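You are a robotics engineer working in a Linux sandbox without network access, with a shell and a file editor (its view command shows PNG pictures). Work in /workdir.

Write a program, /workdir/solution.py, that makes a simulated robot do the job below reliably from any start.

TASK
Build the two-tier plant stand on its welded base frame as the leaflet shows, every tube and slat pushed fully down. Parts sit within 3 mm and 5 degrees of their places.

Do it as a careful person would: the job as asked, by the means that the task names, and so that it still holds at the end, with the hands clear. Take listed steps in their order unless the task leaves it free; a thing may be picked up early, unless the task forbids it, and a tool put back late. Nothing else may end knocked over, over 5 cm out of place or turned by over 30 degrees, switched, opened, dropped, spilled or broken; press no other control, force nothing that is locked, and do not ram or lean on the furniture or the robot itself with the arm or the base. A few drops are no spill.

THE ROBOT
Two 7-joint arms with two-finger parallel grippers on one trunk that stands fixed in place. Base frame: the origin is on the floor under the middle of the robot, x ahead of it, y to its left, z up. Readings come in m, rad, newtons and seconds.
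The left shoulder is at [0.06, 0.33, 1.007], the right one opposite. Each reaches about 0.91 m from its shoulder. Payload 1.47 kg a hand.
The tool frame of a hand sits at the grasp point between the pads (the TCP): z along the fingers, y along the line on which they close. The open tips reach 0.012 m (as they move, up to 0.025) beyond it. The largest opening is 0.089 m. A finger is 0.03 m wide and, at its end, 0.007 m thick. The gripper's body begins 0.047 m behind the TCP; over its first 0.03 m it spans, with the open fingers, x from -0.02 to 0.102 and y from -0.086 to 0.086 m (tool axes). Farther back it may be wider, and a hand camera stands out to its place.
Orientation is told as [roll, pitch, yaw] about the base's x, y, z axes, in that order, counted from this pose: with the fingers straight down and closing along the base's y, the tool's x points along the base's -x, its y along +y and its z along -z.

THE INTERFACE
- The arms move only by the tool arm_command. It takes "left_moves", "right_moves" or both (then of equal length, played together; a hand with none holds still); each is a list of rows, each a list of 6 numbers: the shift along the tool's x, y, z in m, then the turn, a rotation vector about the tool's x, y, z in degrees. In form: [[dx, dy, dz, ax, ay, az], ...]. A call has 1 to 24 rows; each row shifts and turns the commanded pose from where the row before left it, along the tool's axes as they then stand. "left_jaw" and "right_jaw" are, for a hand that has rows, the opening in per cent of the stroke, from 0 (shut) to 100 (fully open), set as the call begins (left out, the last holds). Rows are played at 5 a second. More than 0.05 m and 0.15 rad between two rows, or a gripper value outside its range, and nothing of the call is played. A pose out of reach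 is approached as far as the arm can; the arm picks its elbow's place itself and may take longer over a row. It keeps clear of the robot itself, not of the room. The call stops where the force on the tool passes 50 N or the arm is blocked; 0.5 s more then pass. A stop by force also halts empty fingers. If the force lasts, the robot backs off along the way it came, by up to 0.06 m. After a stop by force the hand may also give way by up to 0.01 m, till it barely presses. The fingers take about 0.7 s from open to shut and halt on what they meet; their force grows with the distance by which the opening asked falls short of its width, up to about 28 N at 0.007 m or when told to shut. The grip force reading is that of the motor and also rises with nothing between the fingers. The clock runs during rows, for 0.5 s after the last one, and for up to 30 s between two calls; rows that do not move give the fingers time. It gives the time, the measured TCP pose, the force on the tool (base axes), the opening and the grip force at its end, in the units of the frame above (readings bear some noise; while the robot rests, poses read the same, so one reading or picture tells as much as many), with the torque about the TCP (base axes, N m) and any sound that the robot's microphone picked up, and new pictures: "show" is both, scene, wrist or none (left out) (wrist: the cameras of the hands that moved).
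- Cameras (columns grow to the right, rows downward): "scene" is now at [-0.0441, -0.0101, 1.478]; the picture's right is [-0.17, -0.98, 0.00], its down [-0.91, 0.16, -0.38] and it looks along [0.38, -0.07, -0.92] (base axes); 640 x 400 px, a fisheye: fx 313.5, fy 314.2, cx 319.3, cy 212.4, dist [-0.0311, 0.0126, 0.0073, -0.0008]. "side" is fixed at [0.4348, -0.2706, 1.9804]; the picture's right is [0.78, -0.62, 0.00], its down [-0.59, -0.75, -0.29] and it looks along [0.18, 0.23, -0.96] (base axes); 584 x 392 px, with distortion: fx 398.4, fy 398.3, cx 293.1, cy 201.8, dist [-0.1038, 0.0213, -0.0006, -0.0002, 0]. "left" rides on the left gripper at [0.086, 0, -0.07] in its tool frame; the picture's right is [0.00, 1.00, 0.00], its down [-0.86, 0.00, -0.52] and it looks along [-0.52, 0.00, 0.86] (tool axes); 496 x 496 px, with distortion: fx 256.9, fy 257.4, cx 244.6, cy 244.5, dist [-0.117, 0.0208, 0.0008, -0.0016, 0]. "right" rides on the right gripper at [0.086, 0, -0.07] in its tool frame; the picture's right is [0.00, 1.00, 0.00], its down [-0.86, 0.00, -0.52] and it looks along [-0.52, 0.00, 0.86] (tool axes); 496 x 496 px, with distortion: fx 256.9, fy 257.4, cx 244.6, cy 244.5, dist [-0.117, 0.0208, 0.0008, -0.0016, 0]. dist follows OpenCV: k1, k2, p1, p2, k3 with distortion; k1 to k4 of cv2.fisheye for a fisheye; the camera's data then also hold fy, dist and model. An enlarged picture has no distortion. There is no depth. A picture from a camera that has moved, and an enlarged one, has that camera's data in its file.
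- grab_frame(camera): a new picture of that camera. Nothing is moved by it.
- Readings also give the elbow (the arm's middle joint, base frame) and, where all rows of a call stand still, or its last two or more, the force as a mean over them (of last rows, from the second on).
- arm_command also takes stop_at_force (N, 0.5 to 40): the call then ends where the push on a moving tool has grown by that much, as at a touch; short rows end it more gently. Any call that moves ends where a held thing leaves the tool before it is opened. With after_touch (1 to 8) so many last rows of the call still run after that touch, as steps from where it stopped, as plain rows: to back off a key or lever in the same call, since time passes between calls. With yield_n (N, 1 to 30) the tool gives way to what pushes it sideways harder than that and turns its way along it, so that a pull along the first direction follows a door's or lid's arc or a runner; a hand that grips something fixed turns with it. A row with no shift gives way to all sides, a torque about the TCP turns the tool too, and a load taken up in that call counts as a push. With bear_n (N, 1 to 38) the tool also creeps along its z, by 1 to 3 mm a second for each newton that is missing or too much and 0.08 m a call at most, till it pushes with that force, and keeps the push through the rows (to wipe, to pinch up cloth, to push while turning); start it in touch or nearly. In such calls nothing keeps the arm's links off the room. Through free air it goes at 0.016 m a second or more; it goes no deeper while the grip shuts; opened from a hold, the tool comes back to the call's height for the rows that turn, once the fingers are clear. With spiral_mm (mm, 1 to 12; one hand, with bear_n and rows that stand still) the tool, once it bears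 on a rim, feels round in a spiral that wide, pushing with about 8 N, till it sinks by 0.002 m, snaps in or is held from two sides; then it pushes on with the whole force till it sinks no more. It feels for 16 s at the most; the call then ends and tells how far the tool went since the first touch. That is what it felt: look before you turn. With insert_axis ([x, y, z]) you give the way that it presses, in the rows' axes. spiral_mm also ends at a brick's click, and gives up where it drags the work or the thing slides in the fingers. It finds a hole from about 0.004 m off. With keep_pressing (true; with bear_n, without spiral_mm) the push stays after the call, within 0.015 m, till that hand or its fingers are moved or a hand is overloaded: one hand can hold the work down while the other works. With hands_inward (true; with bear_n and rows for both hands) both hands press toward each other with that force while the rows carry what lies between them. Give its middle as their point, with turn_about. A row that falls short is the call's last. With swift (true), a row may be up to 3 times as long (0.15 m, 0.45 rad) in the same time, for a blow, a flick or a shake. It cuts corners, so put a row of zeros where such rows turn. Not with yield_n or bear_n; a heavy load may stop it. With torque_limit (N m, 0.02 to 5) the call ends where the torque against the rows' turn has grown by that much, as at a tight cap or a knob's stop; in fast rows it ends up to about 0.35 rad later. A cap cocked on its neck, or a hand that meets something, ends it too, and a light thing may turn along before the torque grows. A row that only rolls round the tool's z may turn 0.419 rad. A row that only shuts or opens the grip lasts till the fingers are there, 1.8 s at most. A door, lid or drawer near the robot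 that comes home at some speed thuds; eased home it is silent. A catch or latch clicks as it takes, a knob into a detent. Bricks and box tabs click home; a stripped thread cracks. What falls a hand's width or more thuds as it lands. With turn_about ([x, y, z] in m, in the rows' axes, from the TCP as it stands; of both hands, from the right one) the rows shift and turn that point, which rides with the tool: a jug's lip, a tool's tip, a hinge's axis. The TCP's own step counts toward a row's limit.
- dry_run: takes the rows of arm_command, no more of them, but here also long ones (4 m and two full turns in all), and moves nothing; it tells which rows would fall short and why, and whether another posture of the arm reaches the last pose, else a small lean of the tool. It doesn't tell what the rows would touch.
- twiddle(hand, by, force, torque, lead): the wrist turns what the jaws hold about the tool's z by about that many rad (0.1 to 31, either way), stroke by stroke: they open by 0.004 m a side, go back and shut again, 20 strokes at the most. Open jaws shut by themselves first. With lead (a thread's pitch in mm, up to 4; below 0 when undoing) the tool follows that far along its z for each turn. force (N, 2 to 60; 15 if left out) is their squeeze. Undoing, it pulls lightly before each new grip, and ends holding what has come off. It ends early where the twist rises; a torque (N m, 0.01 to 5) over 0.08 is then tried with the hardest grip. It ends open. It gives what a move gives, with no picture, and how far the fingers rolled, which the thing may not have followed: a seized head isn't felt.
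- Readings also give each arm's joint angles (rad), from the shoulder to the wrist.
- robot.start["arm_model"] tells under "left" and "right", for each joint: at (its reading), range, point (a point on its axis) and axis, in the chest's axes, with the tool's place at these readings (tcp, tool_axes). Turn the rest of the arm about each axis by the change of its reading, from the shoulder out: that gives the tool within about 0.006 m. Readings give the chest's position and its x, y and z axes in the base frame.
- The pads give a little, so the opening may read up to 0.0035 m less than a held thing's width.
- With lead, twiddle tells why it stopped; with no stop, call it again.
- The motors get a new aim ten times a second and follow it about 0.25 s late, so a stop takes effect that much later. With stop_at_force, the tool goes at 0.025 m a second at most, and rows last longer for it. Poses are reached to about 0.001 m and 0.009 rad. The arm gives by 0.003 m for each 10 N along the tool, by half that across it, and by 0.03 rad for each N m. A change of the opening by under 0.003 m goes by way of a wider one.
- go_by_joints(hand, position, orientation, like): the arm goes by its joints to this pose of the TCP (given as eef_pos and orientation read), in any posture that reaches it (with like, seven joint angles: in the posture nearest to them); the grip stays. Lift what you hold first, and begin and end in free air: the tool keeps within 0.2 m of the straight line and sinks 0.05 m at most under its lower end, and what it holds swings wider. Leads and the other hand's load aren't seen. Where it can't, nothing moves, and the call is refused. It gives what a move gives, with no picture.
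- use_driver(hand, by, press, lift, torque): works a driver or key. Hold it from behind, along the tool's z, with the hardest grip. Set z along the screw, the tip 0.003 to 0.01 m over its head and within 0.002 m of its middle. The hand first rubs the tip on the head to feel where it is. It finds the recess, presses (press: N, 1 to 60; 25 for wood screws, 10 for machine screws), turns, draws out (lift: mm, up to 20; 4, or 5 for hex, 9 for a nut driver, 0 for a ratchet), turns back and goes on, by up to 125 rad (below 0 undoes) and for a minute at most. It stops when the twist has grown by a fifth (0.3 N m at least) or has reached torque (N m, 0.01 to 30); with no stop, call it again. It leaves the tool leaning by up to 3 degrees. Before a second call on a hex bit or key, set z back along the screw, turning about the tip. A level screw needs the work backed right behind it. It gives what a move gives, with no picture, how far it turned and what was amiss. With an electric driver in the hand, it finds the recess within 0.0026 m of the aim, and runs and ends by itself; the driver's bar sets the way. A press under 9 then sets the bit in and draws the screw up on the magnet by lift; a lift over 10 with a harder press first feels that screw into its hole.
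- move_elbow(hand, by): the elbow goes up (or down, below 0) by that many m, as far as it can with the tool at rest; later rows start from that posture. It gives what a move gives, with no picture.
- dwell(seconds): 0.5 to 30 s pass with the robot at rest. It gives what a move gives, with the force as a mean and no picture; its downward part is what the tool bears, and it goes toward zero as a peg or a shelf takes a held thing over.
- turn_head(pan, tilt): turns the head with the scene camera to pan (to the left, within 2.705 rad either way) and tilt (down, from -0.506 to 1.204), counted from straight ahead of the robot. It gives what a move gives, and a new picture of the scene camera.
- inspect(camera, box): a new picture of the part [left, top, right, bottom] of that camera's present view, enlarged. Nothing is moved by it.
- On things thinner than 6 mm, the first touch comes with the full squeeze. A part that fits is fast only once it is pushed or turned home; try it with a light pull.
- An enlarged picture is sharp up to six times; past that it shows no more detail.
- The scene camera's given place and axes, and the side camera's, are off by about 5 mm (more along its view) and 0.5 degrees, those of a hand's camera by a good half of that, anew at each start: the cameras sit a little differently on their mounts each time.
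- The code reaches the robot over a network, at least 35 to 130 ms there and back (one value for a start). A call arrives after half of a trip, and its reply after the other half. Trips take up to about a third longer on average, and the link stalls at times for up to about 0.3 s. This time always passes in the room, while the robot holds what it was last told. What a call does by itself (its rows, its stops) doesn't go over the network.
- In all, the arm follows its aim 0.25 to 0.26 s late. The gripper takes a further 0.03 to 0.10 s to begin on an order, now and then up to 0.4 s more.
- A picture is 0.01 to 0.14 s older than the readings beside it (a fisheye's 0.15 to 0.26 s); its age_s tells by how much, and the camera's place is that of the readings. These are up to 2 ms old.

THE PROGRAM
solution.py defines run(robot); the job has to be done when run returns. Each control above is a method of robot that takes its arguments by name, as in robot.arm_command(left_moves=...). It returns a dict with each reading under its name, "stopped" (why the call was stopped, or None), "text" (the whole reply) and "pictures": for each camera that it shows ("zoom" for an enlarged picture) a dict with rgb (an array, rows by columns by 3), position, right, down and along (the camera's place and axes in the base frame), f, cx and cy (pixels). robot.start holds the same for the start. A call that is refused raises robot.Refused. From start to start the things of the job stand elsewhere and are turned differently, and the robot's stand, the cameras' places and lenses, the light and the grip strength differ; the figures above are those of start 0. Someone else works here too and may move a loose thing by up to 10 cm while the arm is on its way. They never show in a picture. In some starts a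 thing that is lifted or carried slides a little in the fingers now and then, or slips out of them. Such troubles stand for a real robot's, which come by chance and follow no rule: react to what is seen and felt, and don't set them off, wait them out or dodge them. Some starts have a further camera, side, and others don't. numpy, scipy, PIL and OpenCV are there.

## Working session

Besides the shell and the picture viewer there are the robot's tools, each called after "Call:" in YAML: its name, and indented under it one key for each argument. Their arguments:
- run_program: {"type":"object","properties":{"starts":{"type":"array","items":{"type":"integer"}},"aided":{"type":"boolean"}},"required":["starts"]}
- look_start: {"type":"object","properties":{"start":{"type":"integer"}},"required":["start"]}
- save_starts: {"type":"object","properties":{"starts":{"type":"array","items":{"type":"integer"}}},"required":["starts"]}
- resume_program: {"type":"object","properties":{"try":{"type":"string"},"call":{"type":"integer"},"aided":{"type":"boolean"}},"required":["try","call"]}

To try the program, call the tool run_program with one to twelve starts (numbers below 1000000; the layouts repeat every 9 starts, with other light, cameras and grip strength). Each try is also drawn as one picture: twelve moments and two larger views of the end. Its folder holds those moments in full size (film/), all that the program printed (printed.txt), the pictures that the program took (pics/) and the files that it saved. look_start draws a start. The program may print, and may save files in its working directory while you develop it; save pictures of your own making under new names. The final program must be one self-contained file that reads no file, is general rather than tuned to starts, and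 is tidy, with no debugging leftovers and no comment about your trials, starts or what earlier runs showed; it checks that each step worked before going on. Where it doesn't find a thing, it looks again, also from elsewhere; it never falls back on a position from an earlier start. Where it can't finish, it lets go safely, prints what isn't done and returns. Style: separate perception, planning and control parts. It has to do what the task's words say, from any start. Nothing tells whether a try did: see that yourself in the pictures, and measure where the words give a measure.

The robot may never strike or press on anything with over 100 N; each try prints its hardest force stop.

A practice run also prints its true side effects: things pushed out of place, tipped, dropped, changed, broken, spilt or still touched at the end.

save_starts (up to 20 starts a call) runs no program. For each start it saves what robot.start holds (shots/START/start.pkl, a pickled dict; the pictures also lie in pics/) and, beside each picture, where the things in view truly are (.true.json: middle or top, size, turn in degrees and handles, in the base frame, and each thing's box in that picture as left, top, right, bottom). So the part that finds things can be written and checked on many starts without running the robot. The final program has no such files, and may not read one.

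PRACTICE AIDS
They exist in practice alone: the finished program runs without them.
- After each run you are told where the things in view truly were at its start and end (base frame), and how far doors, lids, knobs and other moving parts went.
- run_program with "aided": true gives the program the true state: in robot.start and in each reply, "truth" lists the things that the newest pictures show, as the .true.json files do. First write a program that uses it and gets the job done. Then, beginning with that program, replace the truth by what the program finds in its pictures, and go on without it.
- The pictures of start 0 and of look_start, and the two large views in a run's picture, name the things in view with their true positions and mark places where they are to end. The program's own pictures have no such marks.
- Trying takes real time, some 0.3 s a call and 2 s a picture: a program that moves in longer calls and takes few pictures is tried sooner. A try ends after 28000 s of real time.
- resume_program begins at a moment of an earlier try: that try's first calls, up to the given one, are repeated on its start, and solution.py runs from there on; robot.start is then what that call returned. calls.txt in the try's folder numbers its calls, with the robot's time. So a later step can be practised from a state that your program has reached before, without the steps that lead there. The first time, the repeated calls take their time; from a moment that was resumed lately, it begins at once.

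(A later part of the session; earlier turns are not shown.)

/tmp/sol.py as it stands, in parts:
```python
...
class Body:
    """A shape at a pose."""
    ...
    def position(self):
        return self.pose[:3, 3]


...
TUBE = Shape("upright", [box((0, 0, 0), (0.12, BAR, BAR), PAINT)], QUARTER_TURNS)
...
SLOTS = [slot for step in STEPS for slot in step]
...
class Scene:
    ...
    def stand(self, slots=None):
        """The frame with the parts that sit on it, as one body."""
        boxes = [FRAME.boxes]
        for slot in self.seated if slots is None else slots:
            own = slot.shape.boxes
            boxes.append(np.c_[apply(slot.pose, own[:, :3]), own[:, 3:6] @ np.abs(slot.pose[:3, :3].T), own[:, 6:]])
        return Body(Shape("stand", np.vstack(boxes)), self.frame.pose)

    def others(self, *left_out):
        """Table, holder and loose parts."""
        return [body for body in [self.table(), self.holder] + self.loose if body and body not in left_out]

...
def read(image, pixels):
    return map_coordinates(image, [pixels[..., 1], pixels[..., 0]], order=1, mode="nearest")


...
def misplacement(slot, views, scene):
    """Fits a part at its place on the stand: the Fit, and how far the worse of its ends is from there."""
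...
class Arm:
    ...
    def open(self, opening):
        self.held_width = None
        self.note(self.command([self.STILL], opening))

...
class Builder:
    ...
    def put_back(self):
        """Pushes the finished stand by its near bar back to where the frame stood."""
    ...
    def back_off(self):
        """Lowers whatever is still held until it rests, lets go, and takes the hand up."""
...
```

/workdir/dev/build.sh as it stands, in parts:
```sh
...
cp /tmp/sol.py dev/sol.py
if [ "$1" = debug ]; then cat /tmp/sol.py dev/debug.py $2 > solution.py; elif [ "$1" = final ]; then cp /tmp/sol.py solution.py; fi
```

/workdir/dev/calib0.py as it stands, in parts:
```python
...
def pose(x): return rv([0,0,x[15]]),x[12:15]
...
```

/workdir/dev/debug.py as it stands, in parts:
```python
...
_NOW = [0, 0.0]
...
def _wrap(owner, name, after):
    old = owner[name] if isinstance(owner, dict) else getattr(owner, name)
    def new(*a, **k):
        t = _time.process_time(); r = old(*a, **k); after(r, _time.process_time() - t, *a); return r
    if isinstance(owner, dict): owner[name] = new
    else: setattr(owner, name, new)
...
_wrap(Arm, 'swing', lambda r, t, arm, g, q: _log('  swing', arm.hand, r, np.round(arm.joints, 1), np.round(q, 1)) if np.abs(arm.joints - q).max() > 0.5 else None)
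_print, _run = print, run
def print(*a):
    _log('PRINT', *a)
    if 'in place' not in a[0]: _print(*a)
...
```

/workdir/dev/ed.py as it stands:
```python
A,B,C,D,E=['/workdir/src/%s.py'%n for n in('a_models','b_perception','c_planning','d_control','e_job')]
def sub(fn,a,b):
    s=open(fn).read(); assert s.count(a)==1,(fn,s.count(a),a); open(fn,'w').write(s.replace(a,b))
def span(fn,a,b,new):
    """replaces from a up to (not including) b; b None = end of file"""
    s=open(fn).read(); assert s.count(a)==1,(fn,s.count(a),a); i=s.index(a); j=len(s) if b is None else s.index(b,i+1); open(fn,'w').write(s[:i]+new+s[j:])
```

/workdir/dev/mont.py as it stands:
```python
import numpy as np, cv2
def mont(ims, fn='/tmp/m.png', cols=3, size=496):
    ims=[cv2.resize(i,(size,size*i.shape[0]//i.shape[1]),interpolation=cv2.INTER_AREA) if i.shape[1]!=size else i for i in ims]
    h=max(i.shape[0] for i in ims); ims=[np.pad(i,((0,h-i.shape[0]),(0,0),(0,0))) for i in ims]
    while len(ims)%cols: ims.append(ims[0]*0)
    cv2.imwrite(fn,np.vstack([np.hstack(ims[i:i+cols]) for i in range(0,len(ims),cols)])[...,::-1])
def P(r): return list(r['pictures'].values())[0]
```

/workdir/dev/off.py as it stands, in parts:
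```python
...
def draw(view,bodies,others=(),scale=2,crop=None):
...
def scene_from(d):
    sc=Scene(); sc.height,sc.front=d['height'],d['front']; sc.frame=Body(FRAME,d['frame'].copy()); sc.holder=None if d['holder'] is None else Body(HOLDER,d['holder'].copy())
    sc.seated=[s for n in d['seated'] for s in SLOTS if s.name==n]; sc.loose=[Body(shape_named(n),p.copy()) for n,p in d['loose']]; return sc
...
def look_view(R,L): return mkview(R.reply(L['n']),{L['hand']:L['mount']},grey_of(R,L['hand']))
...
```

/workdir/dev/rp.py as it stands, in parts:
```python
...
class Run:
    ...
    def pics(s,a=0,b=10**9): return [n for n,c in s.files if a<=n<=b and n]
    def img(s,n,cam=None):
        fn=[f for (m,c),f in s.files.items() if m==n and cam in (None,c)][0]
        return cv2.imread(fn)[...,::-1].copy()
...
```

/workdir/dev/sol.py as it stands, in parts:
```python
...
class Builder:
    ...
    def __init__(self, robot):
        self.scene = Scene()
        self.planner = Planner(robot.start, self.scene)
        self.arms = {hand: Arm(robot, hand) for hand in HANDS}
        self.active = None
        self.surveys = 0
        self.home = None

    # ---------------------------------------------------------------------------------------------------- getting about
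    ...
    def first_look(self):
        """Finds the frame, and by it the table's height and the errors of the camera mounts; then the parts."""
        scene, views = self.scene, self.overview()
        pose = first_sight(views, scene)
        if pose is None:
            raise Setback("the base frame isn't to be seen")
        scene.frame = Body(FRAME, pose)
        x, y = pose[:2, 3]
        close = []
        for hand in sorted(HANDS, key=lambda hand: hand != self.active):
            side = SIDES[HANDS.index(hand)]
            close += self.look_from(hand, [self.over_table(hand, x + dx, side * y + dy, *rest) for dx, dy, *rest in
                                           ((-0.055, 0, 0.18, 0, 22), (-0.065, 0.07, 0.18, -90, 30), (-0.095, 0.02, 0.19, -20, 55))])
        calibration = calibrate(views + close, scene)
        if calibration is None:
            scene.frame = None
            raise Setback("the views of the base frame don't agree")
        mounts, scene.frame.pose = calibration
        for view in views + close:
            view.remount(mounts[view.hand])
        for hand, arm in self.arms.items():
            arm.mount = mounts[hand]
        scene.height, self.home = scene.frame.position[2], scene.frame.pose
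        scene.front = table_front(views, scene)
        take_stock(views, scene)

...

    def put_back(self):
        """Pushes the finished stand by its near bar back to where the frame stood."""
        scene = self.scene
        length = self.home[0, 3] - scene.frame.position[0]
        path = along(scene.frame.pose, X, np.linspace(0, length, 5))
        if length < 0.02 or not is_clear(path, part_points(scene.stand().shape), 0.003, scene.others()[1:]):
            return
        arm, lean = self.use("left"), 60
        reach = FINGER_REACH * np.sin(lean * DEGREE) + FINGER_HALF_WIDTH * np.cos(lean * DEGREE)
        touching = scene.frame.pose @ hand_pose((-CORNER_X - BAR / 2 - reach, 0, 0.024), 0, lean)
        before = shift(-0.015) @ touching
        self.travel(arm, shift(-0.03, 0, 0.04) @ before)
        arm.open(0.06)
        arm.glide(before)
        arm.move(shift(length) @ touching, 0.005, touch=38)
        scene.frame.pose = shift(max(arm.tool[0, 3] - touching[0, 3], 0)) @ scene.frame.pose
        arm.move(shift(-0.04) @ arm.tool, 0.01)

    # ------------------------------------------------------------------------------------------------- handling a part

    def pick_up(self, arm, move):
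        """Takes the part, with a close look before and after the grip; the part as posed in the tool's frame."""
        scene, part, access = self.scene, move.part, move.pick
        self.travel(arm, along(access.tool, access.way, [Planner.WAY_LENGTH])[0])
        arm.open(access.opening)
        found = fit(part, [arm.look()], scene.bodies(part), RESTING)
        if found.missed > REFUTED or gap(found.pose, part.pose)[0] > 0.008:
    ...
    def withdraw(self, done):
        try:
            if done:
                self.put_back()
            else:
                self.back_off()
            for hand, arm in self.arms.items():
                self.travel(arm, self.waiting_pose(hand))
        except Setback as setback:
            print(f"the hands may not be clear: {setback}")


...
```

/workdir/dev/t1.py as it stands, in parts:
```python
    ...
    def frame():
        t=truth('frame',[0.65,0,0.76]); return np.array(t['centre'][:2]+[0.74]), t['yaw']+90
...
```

```bash
cd /workdir && python - <<'E'
import sys; sys.path.insert(0,'dev')
from ed import *
span(E,"    def put_back(self):","    # ------------------------------------------------------------------------------------------------- handling a part","")
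sub(E,"""            if done:
                self.put_back()
            else:
                self.back_off()
""","""            if not done:
                self.back_off()
""")
sub(E,"        self.home = None\n","")
sub(E,"scene.height, self.home = scene.frame.position[2], scene.frame.pose","scene.height = scene.frame.position[2]")
E
python dev/events.py '008_*' | cut -c1-210; grep -B3 "doesn't look" runs/008_*/log.txt | cut -c1-170
```

```text
== 008_start1
   84 MOVED wooden slat [0.705, 0.005, 0.771] -90.0 0 -> [0.696, 0.005, 0.771] -90.0 0 hand 61 mm
   84 MOVED welded base frame [0.659, 0.005, 0.764] -90.0 0 -> [0.649, 0.004, 0.764] -90.0 0 hand 32 mm
  351 held left wooden slat since 347 moved [-1.7  0.7  4.5] tilt 0 -> 1 rows 17 arm F 0.0 z986 
== 008_start3
   96 LOST left wooden slat since 93 arm_command 2 
   97 MOVED wooden slat [0.73, 0.354, 0.761] 3.0 166 -> [0.732, 0.347, 0.754] 0.0 148 hand 91 mm
  150 held left upright tube since 147 moved [-1.5 -0.2  2.6] tilt 0 -> 0 rows 2 arm F 2.0 z922 
  175 held right upright tube since 171 moved [ 0.3 -0.2 -0.1] tilt 0 -> 2 rows 0 go_ F 1.0 z1042 
  180 held right upright tube since 175 moved [-0.8  0.1  1.6] tilt 2 -> 0 rows 2 arm F 2.0 z894 
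  219 held right upright tube since 214 moved [-0.3  0.2 -0.1] tilt 0 -> 2 rows 1 arm F 2.0 z916 
  222 held right upright tube since 219 moved [-0.  -0.2 -0.2] tilt 2 -> 0 rows 5 arm F 0.0 z901 
  239 LOST right upright tube since 236 arm_command 2 
  240 MOVED upright tube [0.616, -0.27, 0.791] -96.0 67 -> [0.621, -0.271, 0.764] 85.0 104 hand 133 mm
== 008_start4
   47 MOVED wooden slat [0.697, 0.151, 0.747] 3.0 0 -> [0.774, 0.172, 0.748] 3.0 0 hand 89 mm
   48 MOVED wooden slat [0.774, 0.172, 0.748] 3.0 0 -> [0.784, 0.175, 0.747] 3.0 0 hand 38 mm
  119 held left wooden slat since 115 moved [-2.1  0.3  3.2] tilt 0 -> 1 rows 13 arm F 1.0 z845 
  140 held left upright tube since 138 moved [-11.9   0.1  19.8] tilt 0 -> 0 rows 7 arm F 2.0 z882 
  190 held left upright tube since 180 moved [-0.7  0.9 -0.6] tilt 0 -> 2 rows 14 arm F 9.0 z862 
  258 held right upright tube since 248 moved [-0.2 -0.2 -0.2] tilt 0 -> 2 rows 14 arm F 2.0 z886  the force on the tool changed
  379 LOST right wooden slat since 376 arm_command 7 stopped in row 7 (right hand): the held thing left the tool; the comma
  477 LOST left wooden slat since 473 arm_command 17 stopped in row 8 (left hand): the held thing left the tool; the comman
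== 008_start5
  283 MOVED wooden slat [0.731, 0.001, 0.912] 90.0 0 -> [0.727, 0.001, 0.911] 90.0 0 hand 66 mm
  327 MOVED top rail [0.662, 0.101, 0.888] -90.0 0 -> [0.658, 0.101, 0.888] -90.0 0 hand 137 mm
  357 MOVED wooden slat [0.624, 0.0, 0.911] -90.0 0 -> [0.631, 0.001, 0.919] -90.0 38 hand 80 mm
== 008_start6
   57 held left wooden slat since 49 moved [-3.7 -0.1  5.1] tilt 0 -> 1 rows 2 arm F 1.0 z812 
   59 MOVED welded base frame [0.661, 0.0, 0.764] -90.0 0 -> [0.65, 0.001, 0.764] -91.0 0 hand 48 mm
  203 LOST right upright tube since 199 arm_command 14 stopped in row 11 (right hand): the held thing left the tool; the comm
  252 held right upright tube since 250 moved [-5.5  0.1 15.7] tilt 0 -> 0 rows 7 arm F 1.0 z881 
  282 held right top rail since 273 moved [-2.2 -0.3  4.3] tilt 0 -> 1 rows 1 arm F 2.0 z934 
  344 LOST left wooden slat since 341 arm_command 7 stopped in row 7 (left hand): the held thing left the tool; the comman
== 008_start7
  141 held right upright tube since 137 moved [ 0.4 -0.2  0.2] tilt 0 -> 2 rows 0 go_ F 2.0 z1022 
  145 held right upright tube since 141 moved [-0.   0.  -0.1] tilt 2 -> 0 rows 5 arm F 2.0 z900 
== 008_start8
  165 held right upright tube since 160 moved [-0.2  1.1 -0.1] tilt 0 -> 2 rows 1 arm F 1.0 z915 
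  168 held right upright tube since 165 moved [ 0.  -1.2  0.1] tilt 2 -> 0 rows 5 arm F 1.0 z900 
  187 held right upright tube since 182 moved [-1.3  0.6  2.2] tilt 0 -> 2 rows 1 arm F 1.0 z915 
  190 held right upright tube since 187 moved [-0.1  0.2 -0.1] tilt 2 -> 0 rows 4 arm F 2.0 z903 
  252 held left wooden slat since 249 moved [-3.  -0.   3.8] tilt 0 -> 0 rows 7 arm F 1.0 z984 
  279 held right wooden slat since 271 moved [-0.5  0.9  0.5] tilt 0 -> 4 rows 1 arm F 1.0 z952 
  282 held right wooden slat since 279 moved [ 0.6 -0.1 -0.6] tilt 4 -> 0 rows 10 arm F 1.0 z935  the force on the tool changed
  285 MOVED top rail [0.654, 0.122, 0.889] -91.0 1 -> [0.658, 0.125, 0.888] -91.0 0 hand 123 mm
  285 MOVED top rail [0.653, -0.078, 0.889] -90.0 1 -> [0.657, -0.075, 0.888] -90.0 0 hand 120 mm
  285 MOVED wooden slat [0.722, 0.021, 0.913] -90.0 0 -> [0.727, 0.024, 0.911] -90.0 0 hand 60 mm
  299 MOVED wooden slat [0.765, 0.476, 0.747] -2.0 0 -> [0.76, 0.424, 0.747] 1.0 0 hand 58 mm
  337 held left wooden slat since 329 moved [0.7 0.4 0.4] tilt 0 -> 3 rows 3 arm F 1.0 z945 
  338 held left wooden slat since 337 moved [-0.2 -0.1 -0.1] tilt 3 -> 0 rows 10 arm F 1.0 z934 the force on the tool changed 
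  343 held left wooden slat since 338 moved [-0.4 -0.3  0.1] tilt 0 -> 5 rows 3 arm F 2.0 z942 
  344 held left wooden slat since 343 moved [ 0.5 -0.  -1. ] tilt 5 -> 0 rows 10 arm F 1.0 z933 the force on the tool changed 
  345 MOVED top rail [0.658, 0.125, 0.888] -90.0 0 -> [0.662, 0.125, 0.889] -91.0 0 hand 104 mm
  345 MOVED top rail [0.656, -0.075, 0.888] -90.0 0 -> [0.66, -0.075, 0.889] -91.0 0 hand 119 mm
  345 MOVED wooden slat [0.726, 0.024, 0.911] -90.0 0 -> [0.731, 0.025, 0.912] -90.0 0 hand 91 mm
  345 MOVED wooden slat [0.68, 0.025, 0.911] 90.0 0 -> [0.684, 0.025, 0.912] 90.0 0 hand 48 mm
  347 MOVED top rail [0.66, -0.072, 0.889] -90.0 1 -> [0.656, -0.075, 0.888] -90.0 0 hand 125 mm
  347 MOVED wooden slat [0.73, 0.027, 0.913] -90.0 0 -> [0.726, 0.024, 0.911] -90.0 0 hand 101 mm
  347 MOVED wooden slat [0.684, 0.028, 0.913] 90.0 0 -> [0.68, 0.024, 0.911] 90.0 0 hand 61 mm
  349 held left wooden slat since 344 moved [-0.3 -0.4 -0.1] tilt 0 -> 3 rows 2 arm F 1.0 z945 
  350 held left wooden slat since 349 moved [0.2 0.3 0.5] tilt 3 -> 0 rows 10 arm F 1.0 z932 the force on the tool changed 
runs/008_start1/log.txt- 153  278.2   seat True [-0.6 -0.4 -0.9  0.1 -0.   0. ]
runs/008_start1/log.txt- 157  282.8   stand q0.73 m0.20 [650.2   4.   -0. ]
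runs/008_start1/log.txt- 157  282.8   placed? upright 2 [-0.3  0.1 -1.3  0.1 -0.7 -0. ] q0.10 m0.49 e1.6
runs/008_start1/log.txt: 157  282.8 PRINT setback: upright 2 doesn't look seated
--
runs/008_start3/log.txt- 181  348.8   seat True [ 1.3 -1.6 -0.5  0.1 -0.3  0.3]
runs/008_start3/log.txt- 185  353.6   stand q0.75 m0.18 [657.6   3.6  -0.4]
runs/008_start3/log.txt- 185  353.6   placed? upright 2 [-0.5  0.2 -0.   0.6 -0.4  0.2] q0.17 m0.47 e1.0
runs/008_start3/log.txt: 185  353.6 PRINT setback: upright 2 doesn't look seated
--
runs/008_start4/log.txt- 215  370.2   seat True [ 0.2 -0.4 -1.8  0.  -0.4 -0.1]
runs/008_start4/log.txt- 219  374.6   stand q0.74 m0.19 [660.2  12.8  -0.1]
runs/008_start4/log.txt- 219  374.6   placed? upright 2 [-0.4  0.2 -1.7  0.4 -0.7  0.1] q0.17 m0.48 e2.1
runs/008_start4/log.txt: 219  374.6 PRINT setback: upright 2 doesn't look seated
--
runs/008_start4/log.txt- 259  467.5   seat True [ 1.   2.6 -3.   0.3  0.5 -0.6]
runs/008_start4/log.txt- 263  472.9   stand q0.85 m0.13 [658.9  13.9  -0.6]
runs/008_start4/log.txt- 263  472.9   placed? upright 3 [ 0.4  0.3  6.9  0.4 -0.1 -0. ] q0.66 m0.20 e7.0
runs/008_start4/log.txt: 263  472.9 PRINT setback: upright 3 doesn't look seated
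--
runs/008_start6/log.txt- 126  246.0   seat True [ 0.   0.2 -0.6  0.  -0.7  0.2]
runs/008_start6/log.txt- 130  251.1   stand q0.73 m0.20 [650.    1.2  -1.4]
runs/008_start6/log.txt- 130  251.1   placed? upright 1 [-0.1 -0.2 -0.9 -0.2 -0.4 -0. ] q0.19 m0.45 e1.1
runs/008_start6/log.txt: 130  251.1 PRINT setback: upright 1 doesn't look seated
--
runs/008_start6/log.txt- 167  317.8   seat True [ 0.  -1.2 -1.4  0.2 -0.1  0.1]
runs/008_start6/log.txt- 171  322.7   stand q0.84 m0.12 [650.1   0.2  -1.4]
runs/008_start6/log.txt- 171  322.7   placed? upright 2 [ 0.4  0.1 -1.5  0.7 -0.4  0. ] q0.13 m0.46 e1.9
runs/008_start6/log.txt: 171  322.7 PRINT setback: upright 2 doesn't look seated
--
runs/008_start7/log.txt- 149  269.2   seat True [ 0.7  0.  -0.7 -0.1  0.2  0.1]
runs/008_start7/log.txt- 153  274.0   stand q0.75 m0.19 [657.9   0.2  -0.4]
runs/008_start7/log.txt- 153  274.0   placed? upright 2 [-0.2  0.1 -0.6  0.4 -0.3  0.2] q0.13 m0.53 e0.9
runs/008_start7/log.txt: 153  274.0 PRINT setback: upright 2 doesn't look seated
--
runs/008_start7/log.txt- 192  345.3   seat True [ 1.5 -0.3 -0.6  0.   0.   0.3]
runs/008_start7/log.txt- 196  350.0   stand q0.84 m0.14 [658.6   0.5  -0.4]
runs/008_start7/log.txt- 196  350.0   placed? upright 3 [ 0.8  0.4  6.6 -0.3  0.2 -0.3] q0.64 m0.23 e6.7
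runs/008_start7/log.txt: 196  350.0 PRINT setback: upright 3 doesn't look seated
```

```bash
cd /workdir && cat > /tmp/a.py <<'E'
import sys; sys.path.insert(0,'/workdir/dev')
from rp import *
ims=[Run(a).img(n) for a,n in (('008_start1',157),('008_start6',130),('008_start7',196),('008_start3',240-1),('008_start3',Run('008_start3').pics(241,300)[0]),('008_start3',Run('008_start3').pics(241,300)[1]))]
mont(ims)
E
python /tmp/a.py; sed -n '/^ 2[3-7][0-9] /,$p' runs/008_start3/log.txt | head -70 | cut -c1-180; cat dev/inhand.py
```

```text
 237  443.2   inhand upright [ 0.1 -0.  -0.7 -0.8  0.9 -0.4] q0.65 m0.12 [0.4 0.4 0.3]
 239  446.8 PRINT setback: the part slipped out of the right hand
 240  447.7   reply arm_command {'stop_at_force': 15} stopped in row 2 (right hand): the held thing left the tool; the commanded pose is now the [] [0.4, 0.0, -1.3] [0.2, 0.4, -0.5
 257  478.6   stand q0.90 m0.06 [657.3   4.3  -0.4]
 257  478.6   placed? upright 3 [ 0.2  0.1 -0.6  0.  -0.2 -0.1] q0.95 m0.01 e0.7
 257  478.6   placed? upright 2 [-0.1 -0.5 -0.6  0.3  0.1  0. ] q0.89 m0.08 e1.0
 257  478.6   placed? upright 1 [-0.3 -0.2 -0.9 -0.1  0.1 -0.1] q0.92 m0.06 e1.0
 257  478.6   placed? lower slat 3 [ 0.1 -0.8 -0.2  0.   2.  -0. ] q0.93 m0.02 e0.8
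 257  478.6   placed? lower slat 2 [-0.3  0.3 -0.  -0.1 -0.8 -0. ] q0.89 m0.04 e0.4
 257  478.6   placed? lower slat 1 [ 0.3  0.5 -0.1 -0.  -0.1 -0. ] q0.95 m0.02 e0.6
 257  478.6   ident upright True [ 622.9 -279.6  752.4    0.     0.    69.8] -> [ 625.  -271.7  752.6    0.    -0.    72.2] q0.39
 257  478.6   ident upright True [ 647.6 -113.9  748.4    0.     0.     0.8] -> [627.6 -96.  752.3  -0.   -0.1  -0.4] q0.65
 257  478.6 STOCK True 19.9s frame [657.3   4.3 740.4   0.    0.   -0.4] holder [ 699.5 -215.9   -9.8] seated 6 
                 top rail [ 750.2 -192.   782.3] x[10. -2.  0.] z[-0. -0. 10.]
                 top rail [ 739.3 -255.1  782.5] x[10. -2. -0.] z[ 0. -0. 10.]
                 slat [705.  451.5 747.8] x[10.  1.  0.] z[-0. -0. 10.]
                 slat [ 845.6 -345.5  747.3] x[10. -0.  0.] z[-0. -0. 10.]
                 slat [732.2 347.5 754.6] x[10. -0.  0.] z[-0. -5.  8.]
                 slat [748.5 377.5 747.2] x[-10.   0.  -0.] z[-0. -0. 10.]
                 upright [627.6 -96.  752.3] x[10. -0.  0.] z[-0.  0. 10.]
 257  478.6 MOVE None 12.1s
 257  478.6 PRINT setback: no part is to be had for upright 4
 275  540.3   stand q0.94 m0.05 [657.5   4.3  -0.4]
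 275  540.3   placed? upright 3 [ 0.   0.2 -1.7 -0.6  0.2 -0.5] q0.89 m0.07 e1.9
 275  540.3   placed? upright 2 [-0.3 -0.3 -0.7  0.3 -0.1  0.1] q0.82 m0.05 e1.0
 275  540.3   placed? upright 1 [-0.5 -0.3 -0.4 -0.1 -0.   0. ] q0.97 m0.02 e0.8
 275  540.3   placed? lower slat 3 [ 0.1 -0.6 -0.2  0.  -1.4 -0.1] q0.97 m0.01 e0.7
 275  540.3   placed? lower slat 2 [-0.2  0.4 -0.4 -0.1  0.  -0. ] q0.96 m0.01 e0.7
 275  540.3   placed? lower slat 1 [ 0.4  0.5 -0.4 -0.1 -1.8 -0. ] q0.97 m0.01 e0.9
 275  540.3 STOCK True 8.6s frame [657.5   4.3 740.4   0.    0.   -0.4] holder [ 699.3 -215.6   -9.8] seated 6 
                 top rail [ 750.2 -192.1  782.2] x[10. -2.  0.] z[-0. -0. 10.]
                 top rail [ 739.2 -255.1  782.5] x[10. -2. -0.] z[ 0. -0. 10.]
                 slat [705.2 451.9 746.8] x[10.  1.  0.] z[-0. -0. 10.]
                 slat [ 845.3 -345.2  747.9] x[10. -0.  0.] z[-0. -0. 10.]
                 slat [732.3 347.6 754. ] x[10. -0.  0.] z[-0. -5.  8.]
                 slat [748.5 377.4 747. ] x[-10.   0.  -0.] z[-0. -0. 10.]
                 upright [626.8 -95.4 752.9] x[10. -0.  0.] z[-0.  0. 10.]
 275  540.3 MOVE None 11.6s
 275  540.3 PRINT setback: no part is to be had for upright 4
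 293  591.3   stand q0.94 m0.06 [657.3   4.2  -0.4]
 293  591.3   placed? upright 3 [-0.   0.3 -1.  -0.2 -0.  -0.5] q0.84 m0.04 e1.1
 293  591.3   placed? upright 2 [-0.2 -0.4 -0.4  0.3  0.1  0. ] q0.89 m0.08 e0.8
 293  591.3   placed? upright 1 [-0.3 -0.3 -0.5  0.   0.1  0.3] q0.93 m0.05 e0.6
 293  591.3   placed? lower slat 3 [ 0.1 -0.6  0.   0.   0.9 -0.1] q0.94 m0.02 e0.7
 293  591.3   placed? lower slat 2 [-0.3  0.2 -0.1  0.   0.8 -0. ] q0.93 m0.02 e0.4
 293  591.3   placed? lower slat 1 [ 0.4  0.5  0.1  0.  -1.5 -0. ] q0.94 m0.02 e0.7
 293  591.3 STOCK True 7.7s frame [657.3   4.2 740.4   0.    0.   -0.4] holder [ 699.3 -215.8   -9.8] seated 6 
                 top rail [ 750.  -192.2  782.3] x[10. -2.  0.] z[-0. -0. 10.]
                 top rail [ 739.1 -255.2  782.5] x[10. -2.  0.] z[-0. -0. 10.]
                 slat [705.  451.3 747.6] x[10.  1.  0.] z[-0. -0. 10.]
                 slat [ 845.4 -345.5  747.7] x[10. -0.  0.] z[-0. -0. 10.]
                 slat [732.2 347.5 754.5] x[10. -0.  0.] z[-0. -5.  8.]
                 slat [748.4 377.3 747.2] x[-10.   0.  -0.] z[-0. -0. 10.]
                 upright [626.7 -95.2 753.1] x[10. -0.  0.] z[-0.  0. 10.]
 293  591.3 MOVE None 9.4s
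 293  591.3 PRINT setback: no part is to be had for upright 4
 311  638.7   stand q0.95 m0.05 [657.2   4.3  -0.4]
 311  638.7   placed? upright 3 [ 0.2  0.2 -1.1 -0.3 -0.1 -0.3] q0.98 m0.00 e1.2
 311  638.7   placed? upright 2 [-0.1 -0.3 -0.7  0.2  0.2 -0.4] q0.90 m0.05 e0.9
 311  638.7   placed? upright 1 [-0.4 -0.3 -0.7  0.1  0.1  0.7] q0.96 m0.02 e0.9
 311  638.7   placed? lower slat 3 [ 0.1 -0.6 -0.2  0.   1.9 -0. ] q0.93 m0.02 e0.7
 311  638.7   placed? lower slat 2 [-0.3  0.4 -0.1 -0.1 -0.5 -0. ] q0.94 m0.02 e0.5
 311  638.7   placed? lower slat 1 [ 0.3  0.5 -0.3 -0.  -0.7 -0. ] q0.97 m0.01 e0.7
 311  638.7 STOCK True 7.0s frame [657.2   4.3 740.4   0.    0.   -0.4] holder [ 699.3 -215.7   -9.8] seated 6 
                 top rail [ 750.1 -192.1  782.3] x[10. -2.  0.] z[-0. -0. 10.]
                 top rail [ 739.3 -255.1  782.5] x[10. -2. -0.] z[ 0. -0. 10.]
                 slat [704.9 451.8 747.2] x[10.  1.  0.] z[-0. -0. 10.]
                 slat [ 845.4 -345.4  747.8] x[10. -0.  0.] z[-0. -0. 10.]
                 slat [732.2 347.4 754.4] x[10. -0.  0.] z[-0. -5.  8.]
                 slat [748.3 377.3 747.2] x[-10.   0.  -0.] z[-0. -0. 10.]
"""Collects (view, load, scene) at each in-hand check of recorded tries -> /tmp/inhand_<run>.pkl (plain data)"""
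import sys; sys.path.insert(0,'/workdir/dev')
from rp import *
def plain(sc): return dict(height=sc.height,front=sc.front,frame=sc.frame.pose.copy(),holder=sc.holder.pose.copy() if sc.holder else None,seated=[s.name for s in sc.seated],loose=[(b.shape.name,b.pose.copy()) for b in sc.loose])
if __name__=='__main__':
  for name in sys.argv[1:]:
    R=Run(name); out=[]
    def hook(m,Robot):
        old=m.Arm.look; B=[]
        oi=m.Builder.__init__
        def init(b,r): B.append(b); oi(b,r)
        m.Builder.__init__=init
        def look(arm):
            v=old(arm); f=sys._getframe(1); L=f.f_locals
            if B[0].scene.frame:
                load=L.get('load'); 
                out.append(dict(n=Robot.n,hand=arm.hand,mount=arm.mount,where=f.f_code.co_name,up=f.f_back.f_code.co_name,scene=plain(B[0].scene),load=load and (load.shape.name,load.pose.copy())))
            return v
        m.Arm.look=look
    R.replay(min(len(R.rec)-1,int(os.environ.get('UNTIL',700))),hook=hook)
    pickle.dump(out,open('/tmp/looks_%s.pkl'%name,'wb'))Traceback (most recent call last):
  File "/tmp/a.py", line 3, in <module>
    ims=[Run(a).img(n) for a,n in (('008_start1',157),('008_start6',130),('008_start7',196),('008_start3',240-1),('008_start3',Run('008_start3').pics(241,300)[0]),('008_start3',Run('008_start3').pics(241,300)[1]))]
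         ~~~~~~~~~~^^^
  File "/workdir/dev/rp.py", line 25, in img
    fn=[f for (m,c),f in s.files.items() if m==n and cam in (None,c)][0]
       ~~~~~~~~~~~~~~~~~~~~~~~~~~~~~~~~~~~~~~~~~~~~~~~~~~~~~~~~~~~~~~^^^
IndexError: list index out of range
```

View /tmp/m.png

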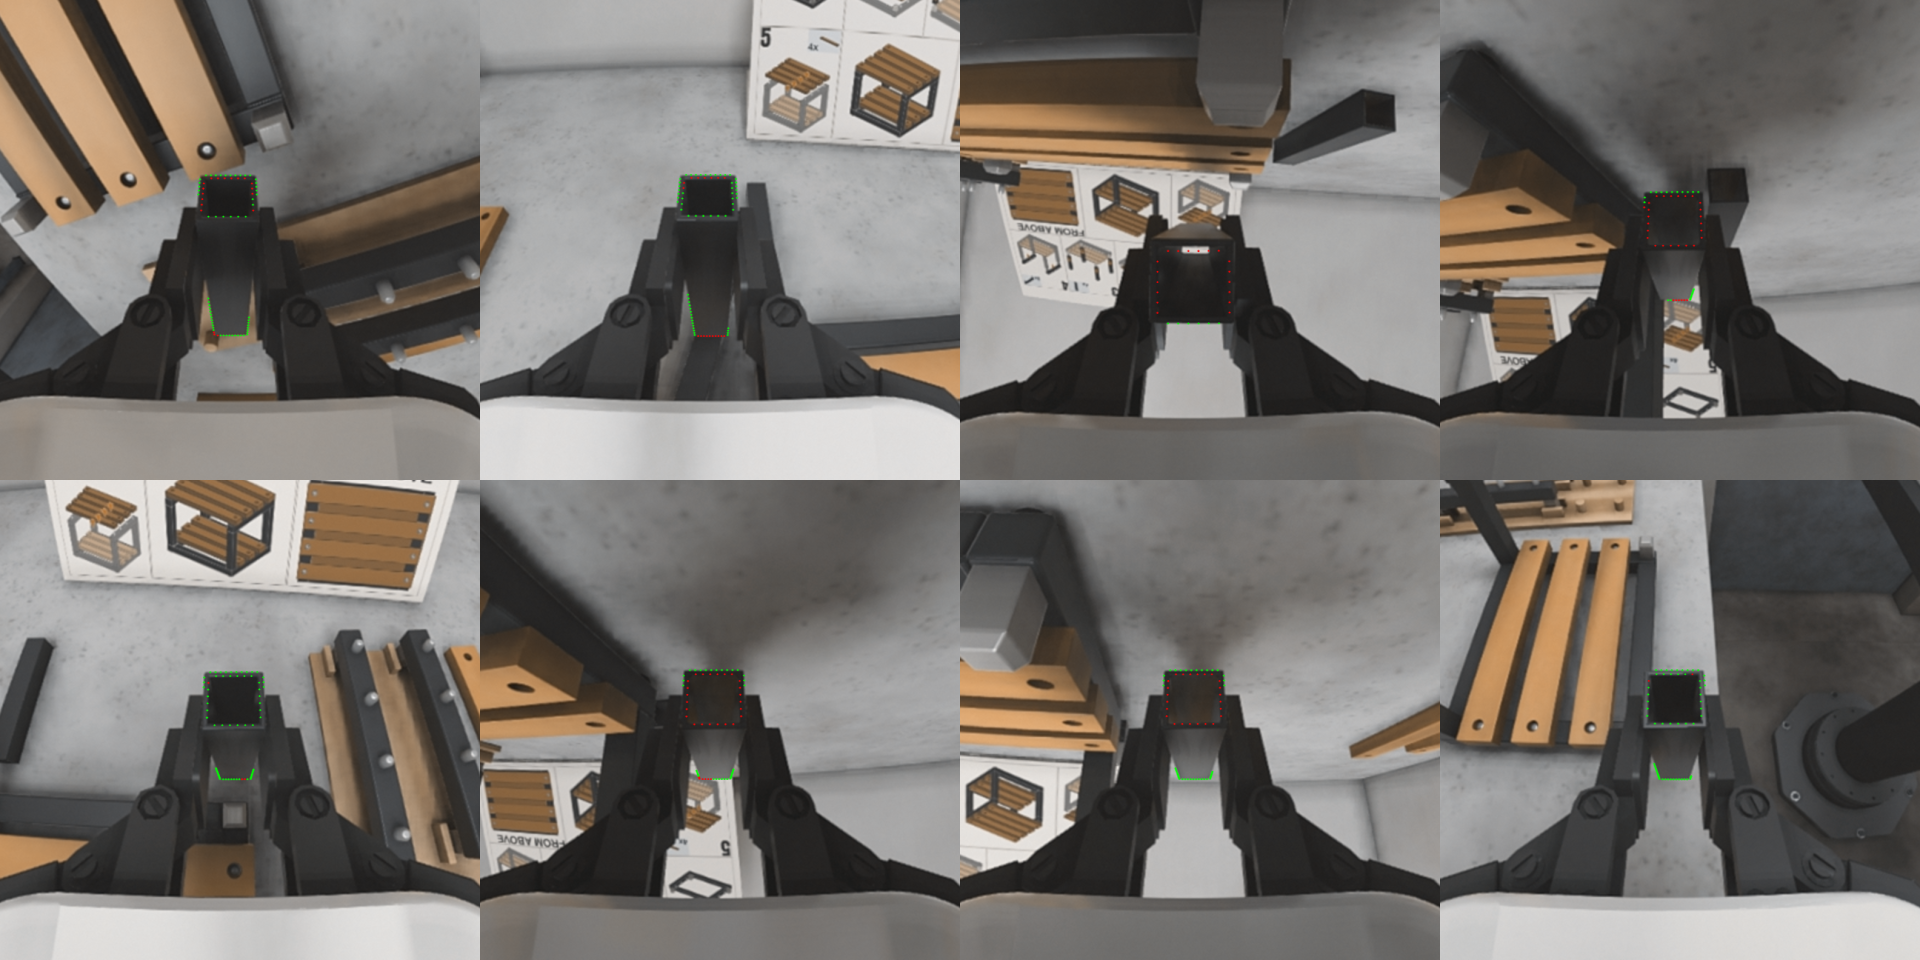

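```bash
cd /workdir && python - <<'E'
s=open('dev/debug.py').read()
s=s.replace("_print, _run = print, run","""import sys as _sys
_B = []
_wrap(Builder, '__init__', lambda r, t, b, *a: _B.append(b))
def _plain(sc): return dict(height=sc.height, front=sc.front, frame=sc.frame and sc.frame.pose.copy(), holder=sc.holder.pose.copy() if sc.holder else None, seated=[s.name for s in sc.seated], loose=[(b.shape.name, b.pose.copy()) for b in sc.loose])
def _dump(kind, **k):
    with open('looks.pkl', 'ab') as f: _pickle.dump(dict(k, kind=kind, n=_NOW[0], scene=_plain(_B[0].scene)), f)
def _looked(r, t, arm):
    f = _sys._getframe(2); load = f.f_locals.get('load')
    _dump('look', hand=arm.hand, mount=arm.mount, where=f.f_code.co_name, up=f.f_back.f_code.co_name, load=load and (load.shape.name, load.pose.copy()))
_wrap(Arm, 'look', _looked)
_wrap(Builder, 'survey', lambda r, t, b: _dump('stock', mounts={h: a.mount for h, a in b.arms.items()}))
_print, _run = print, run""")
open('dev/debug.py','w').write(s)
s=open('dev/off.py').read()
s+='''
def looks(R):
    import os
    fn=R.dir+'/looks.pkl'
    if not os.path.exists(fn): return [dict(L,kind='look') for L in pickle.load(open('/tmp/looks_%s.pkl'%os.path.basename(R.dir),'rb'))]
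    out=[]
    with open(fn,'rb') as f:
        while True:
            try: out.append(pickle.load(f))
            except EOFError: return out
def look_at(R,n): return [L for L in looks(R) if L['kind']=='look' and L['n']==n][0]
'''
open('dev/off.py','w').write(s)
E
(python dev/inhand.py 008_start1 008_start3 008_start4 008_start5 & python dev/inhand.py 008_start6 008_start7 008_start8; wait) 2>&1 | tail; ls /tmp/looks_*
cat > /tmp/a.py <<'E'
import sys; sys.path.insert(0,'/workdir/dev')
from rp import Run; from off import *
ims=[]
for a,n,sl in (('008_start1',157,'upright 2'),('008_start6',130,'upright 1'),('008_start7',196,'upright 3')):
    R=Run(a); L=look_at(R,n); sc=scene_from(L['scene']); v=look_view(R,L); slot=[s for s in SLOTS if s.name==sl][0]
    f,e=misplacement(slot,[v],sc); print(f.quality,f.missed,e)
    ims.append(draw(v,[Body(TUBE,f.pose)],sc.others()+[sc.stand([o for o in sc.seated if o is not slot])]))
R=Run('008_start3'); ps=R.pics(241,300)
ims+=[R.img(n) for n in ps[:3]]
mont(ims,size=600)
E
python /tmp/a.py
```

```text
/tmp/looks_007_start0.pkl
/tmp/looks_007_start2.pkl
/tmp/looks_007_start5.pkl
/tmp/looks_008_start1.pkl
/tmp/looks_008_start3.pkl
/tmp/looks_008_start4.pkl
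/tmp/looks_008_start5.pkl
/tmp/looks_008_start6.pkl
/tmp/looks_008_start7.pkl
/tmp/looks_008_start8.pkl
0.09375 0.5 0.0017662945132168085
0.16666666666666666 0.45652173913043476 0.001171315448357016
0.66 0.23655913978494625 0.0017689268844354642
```

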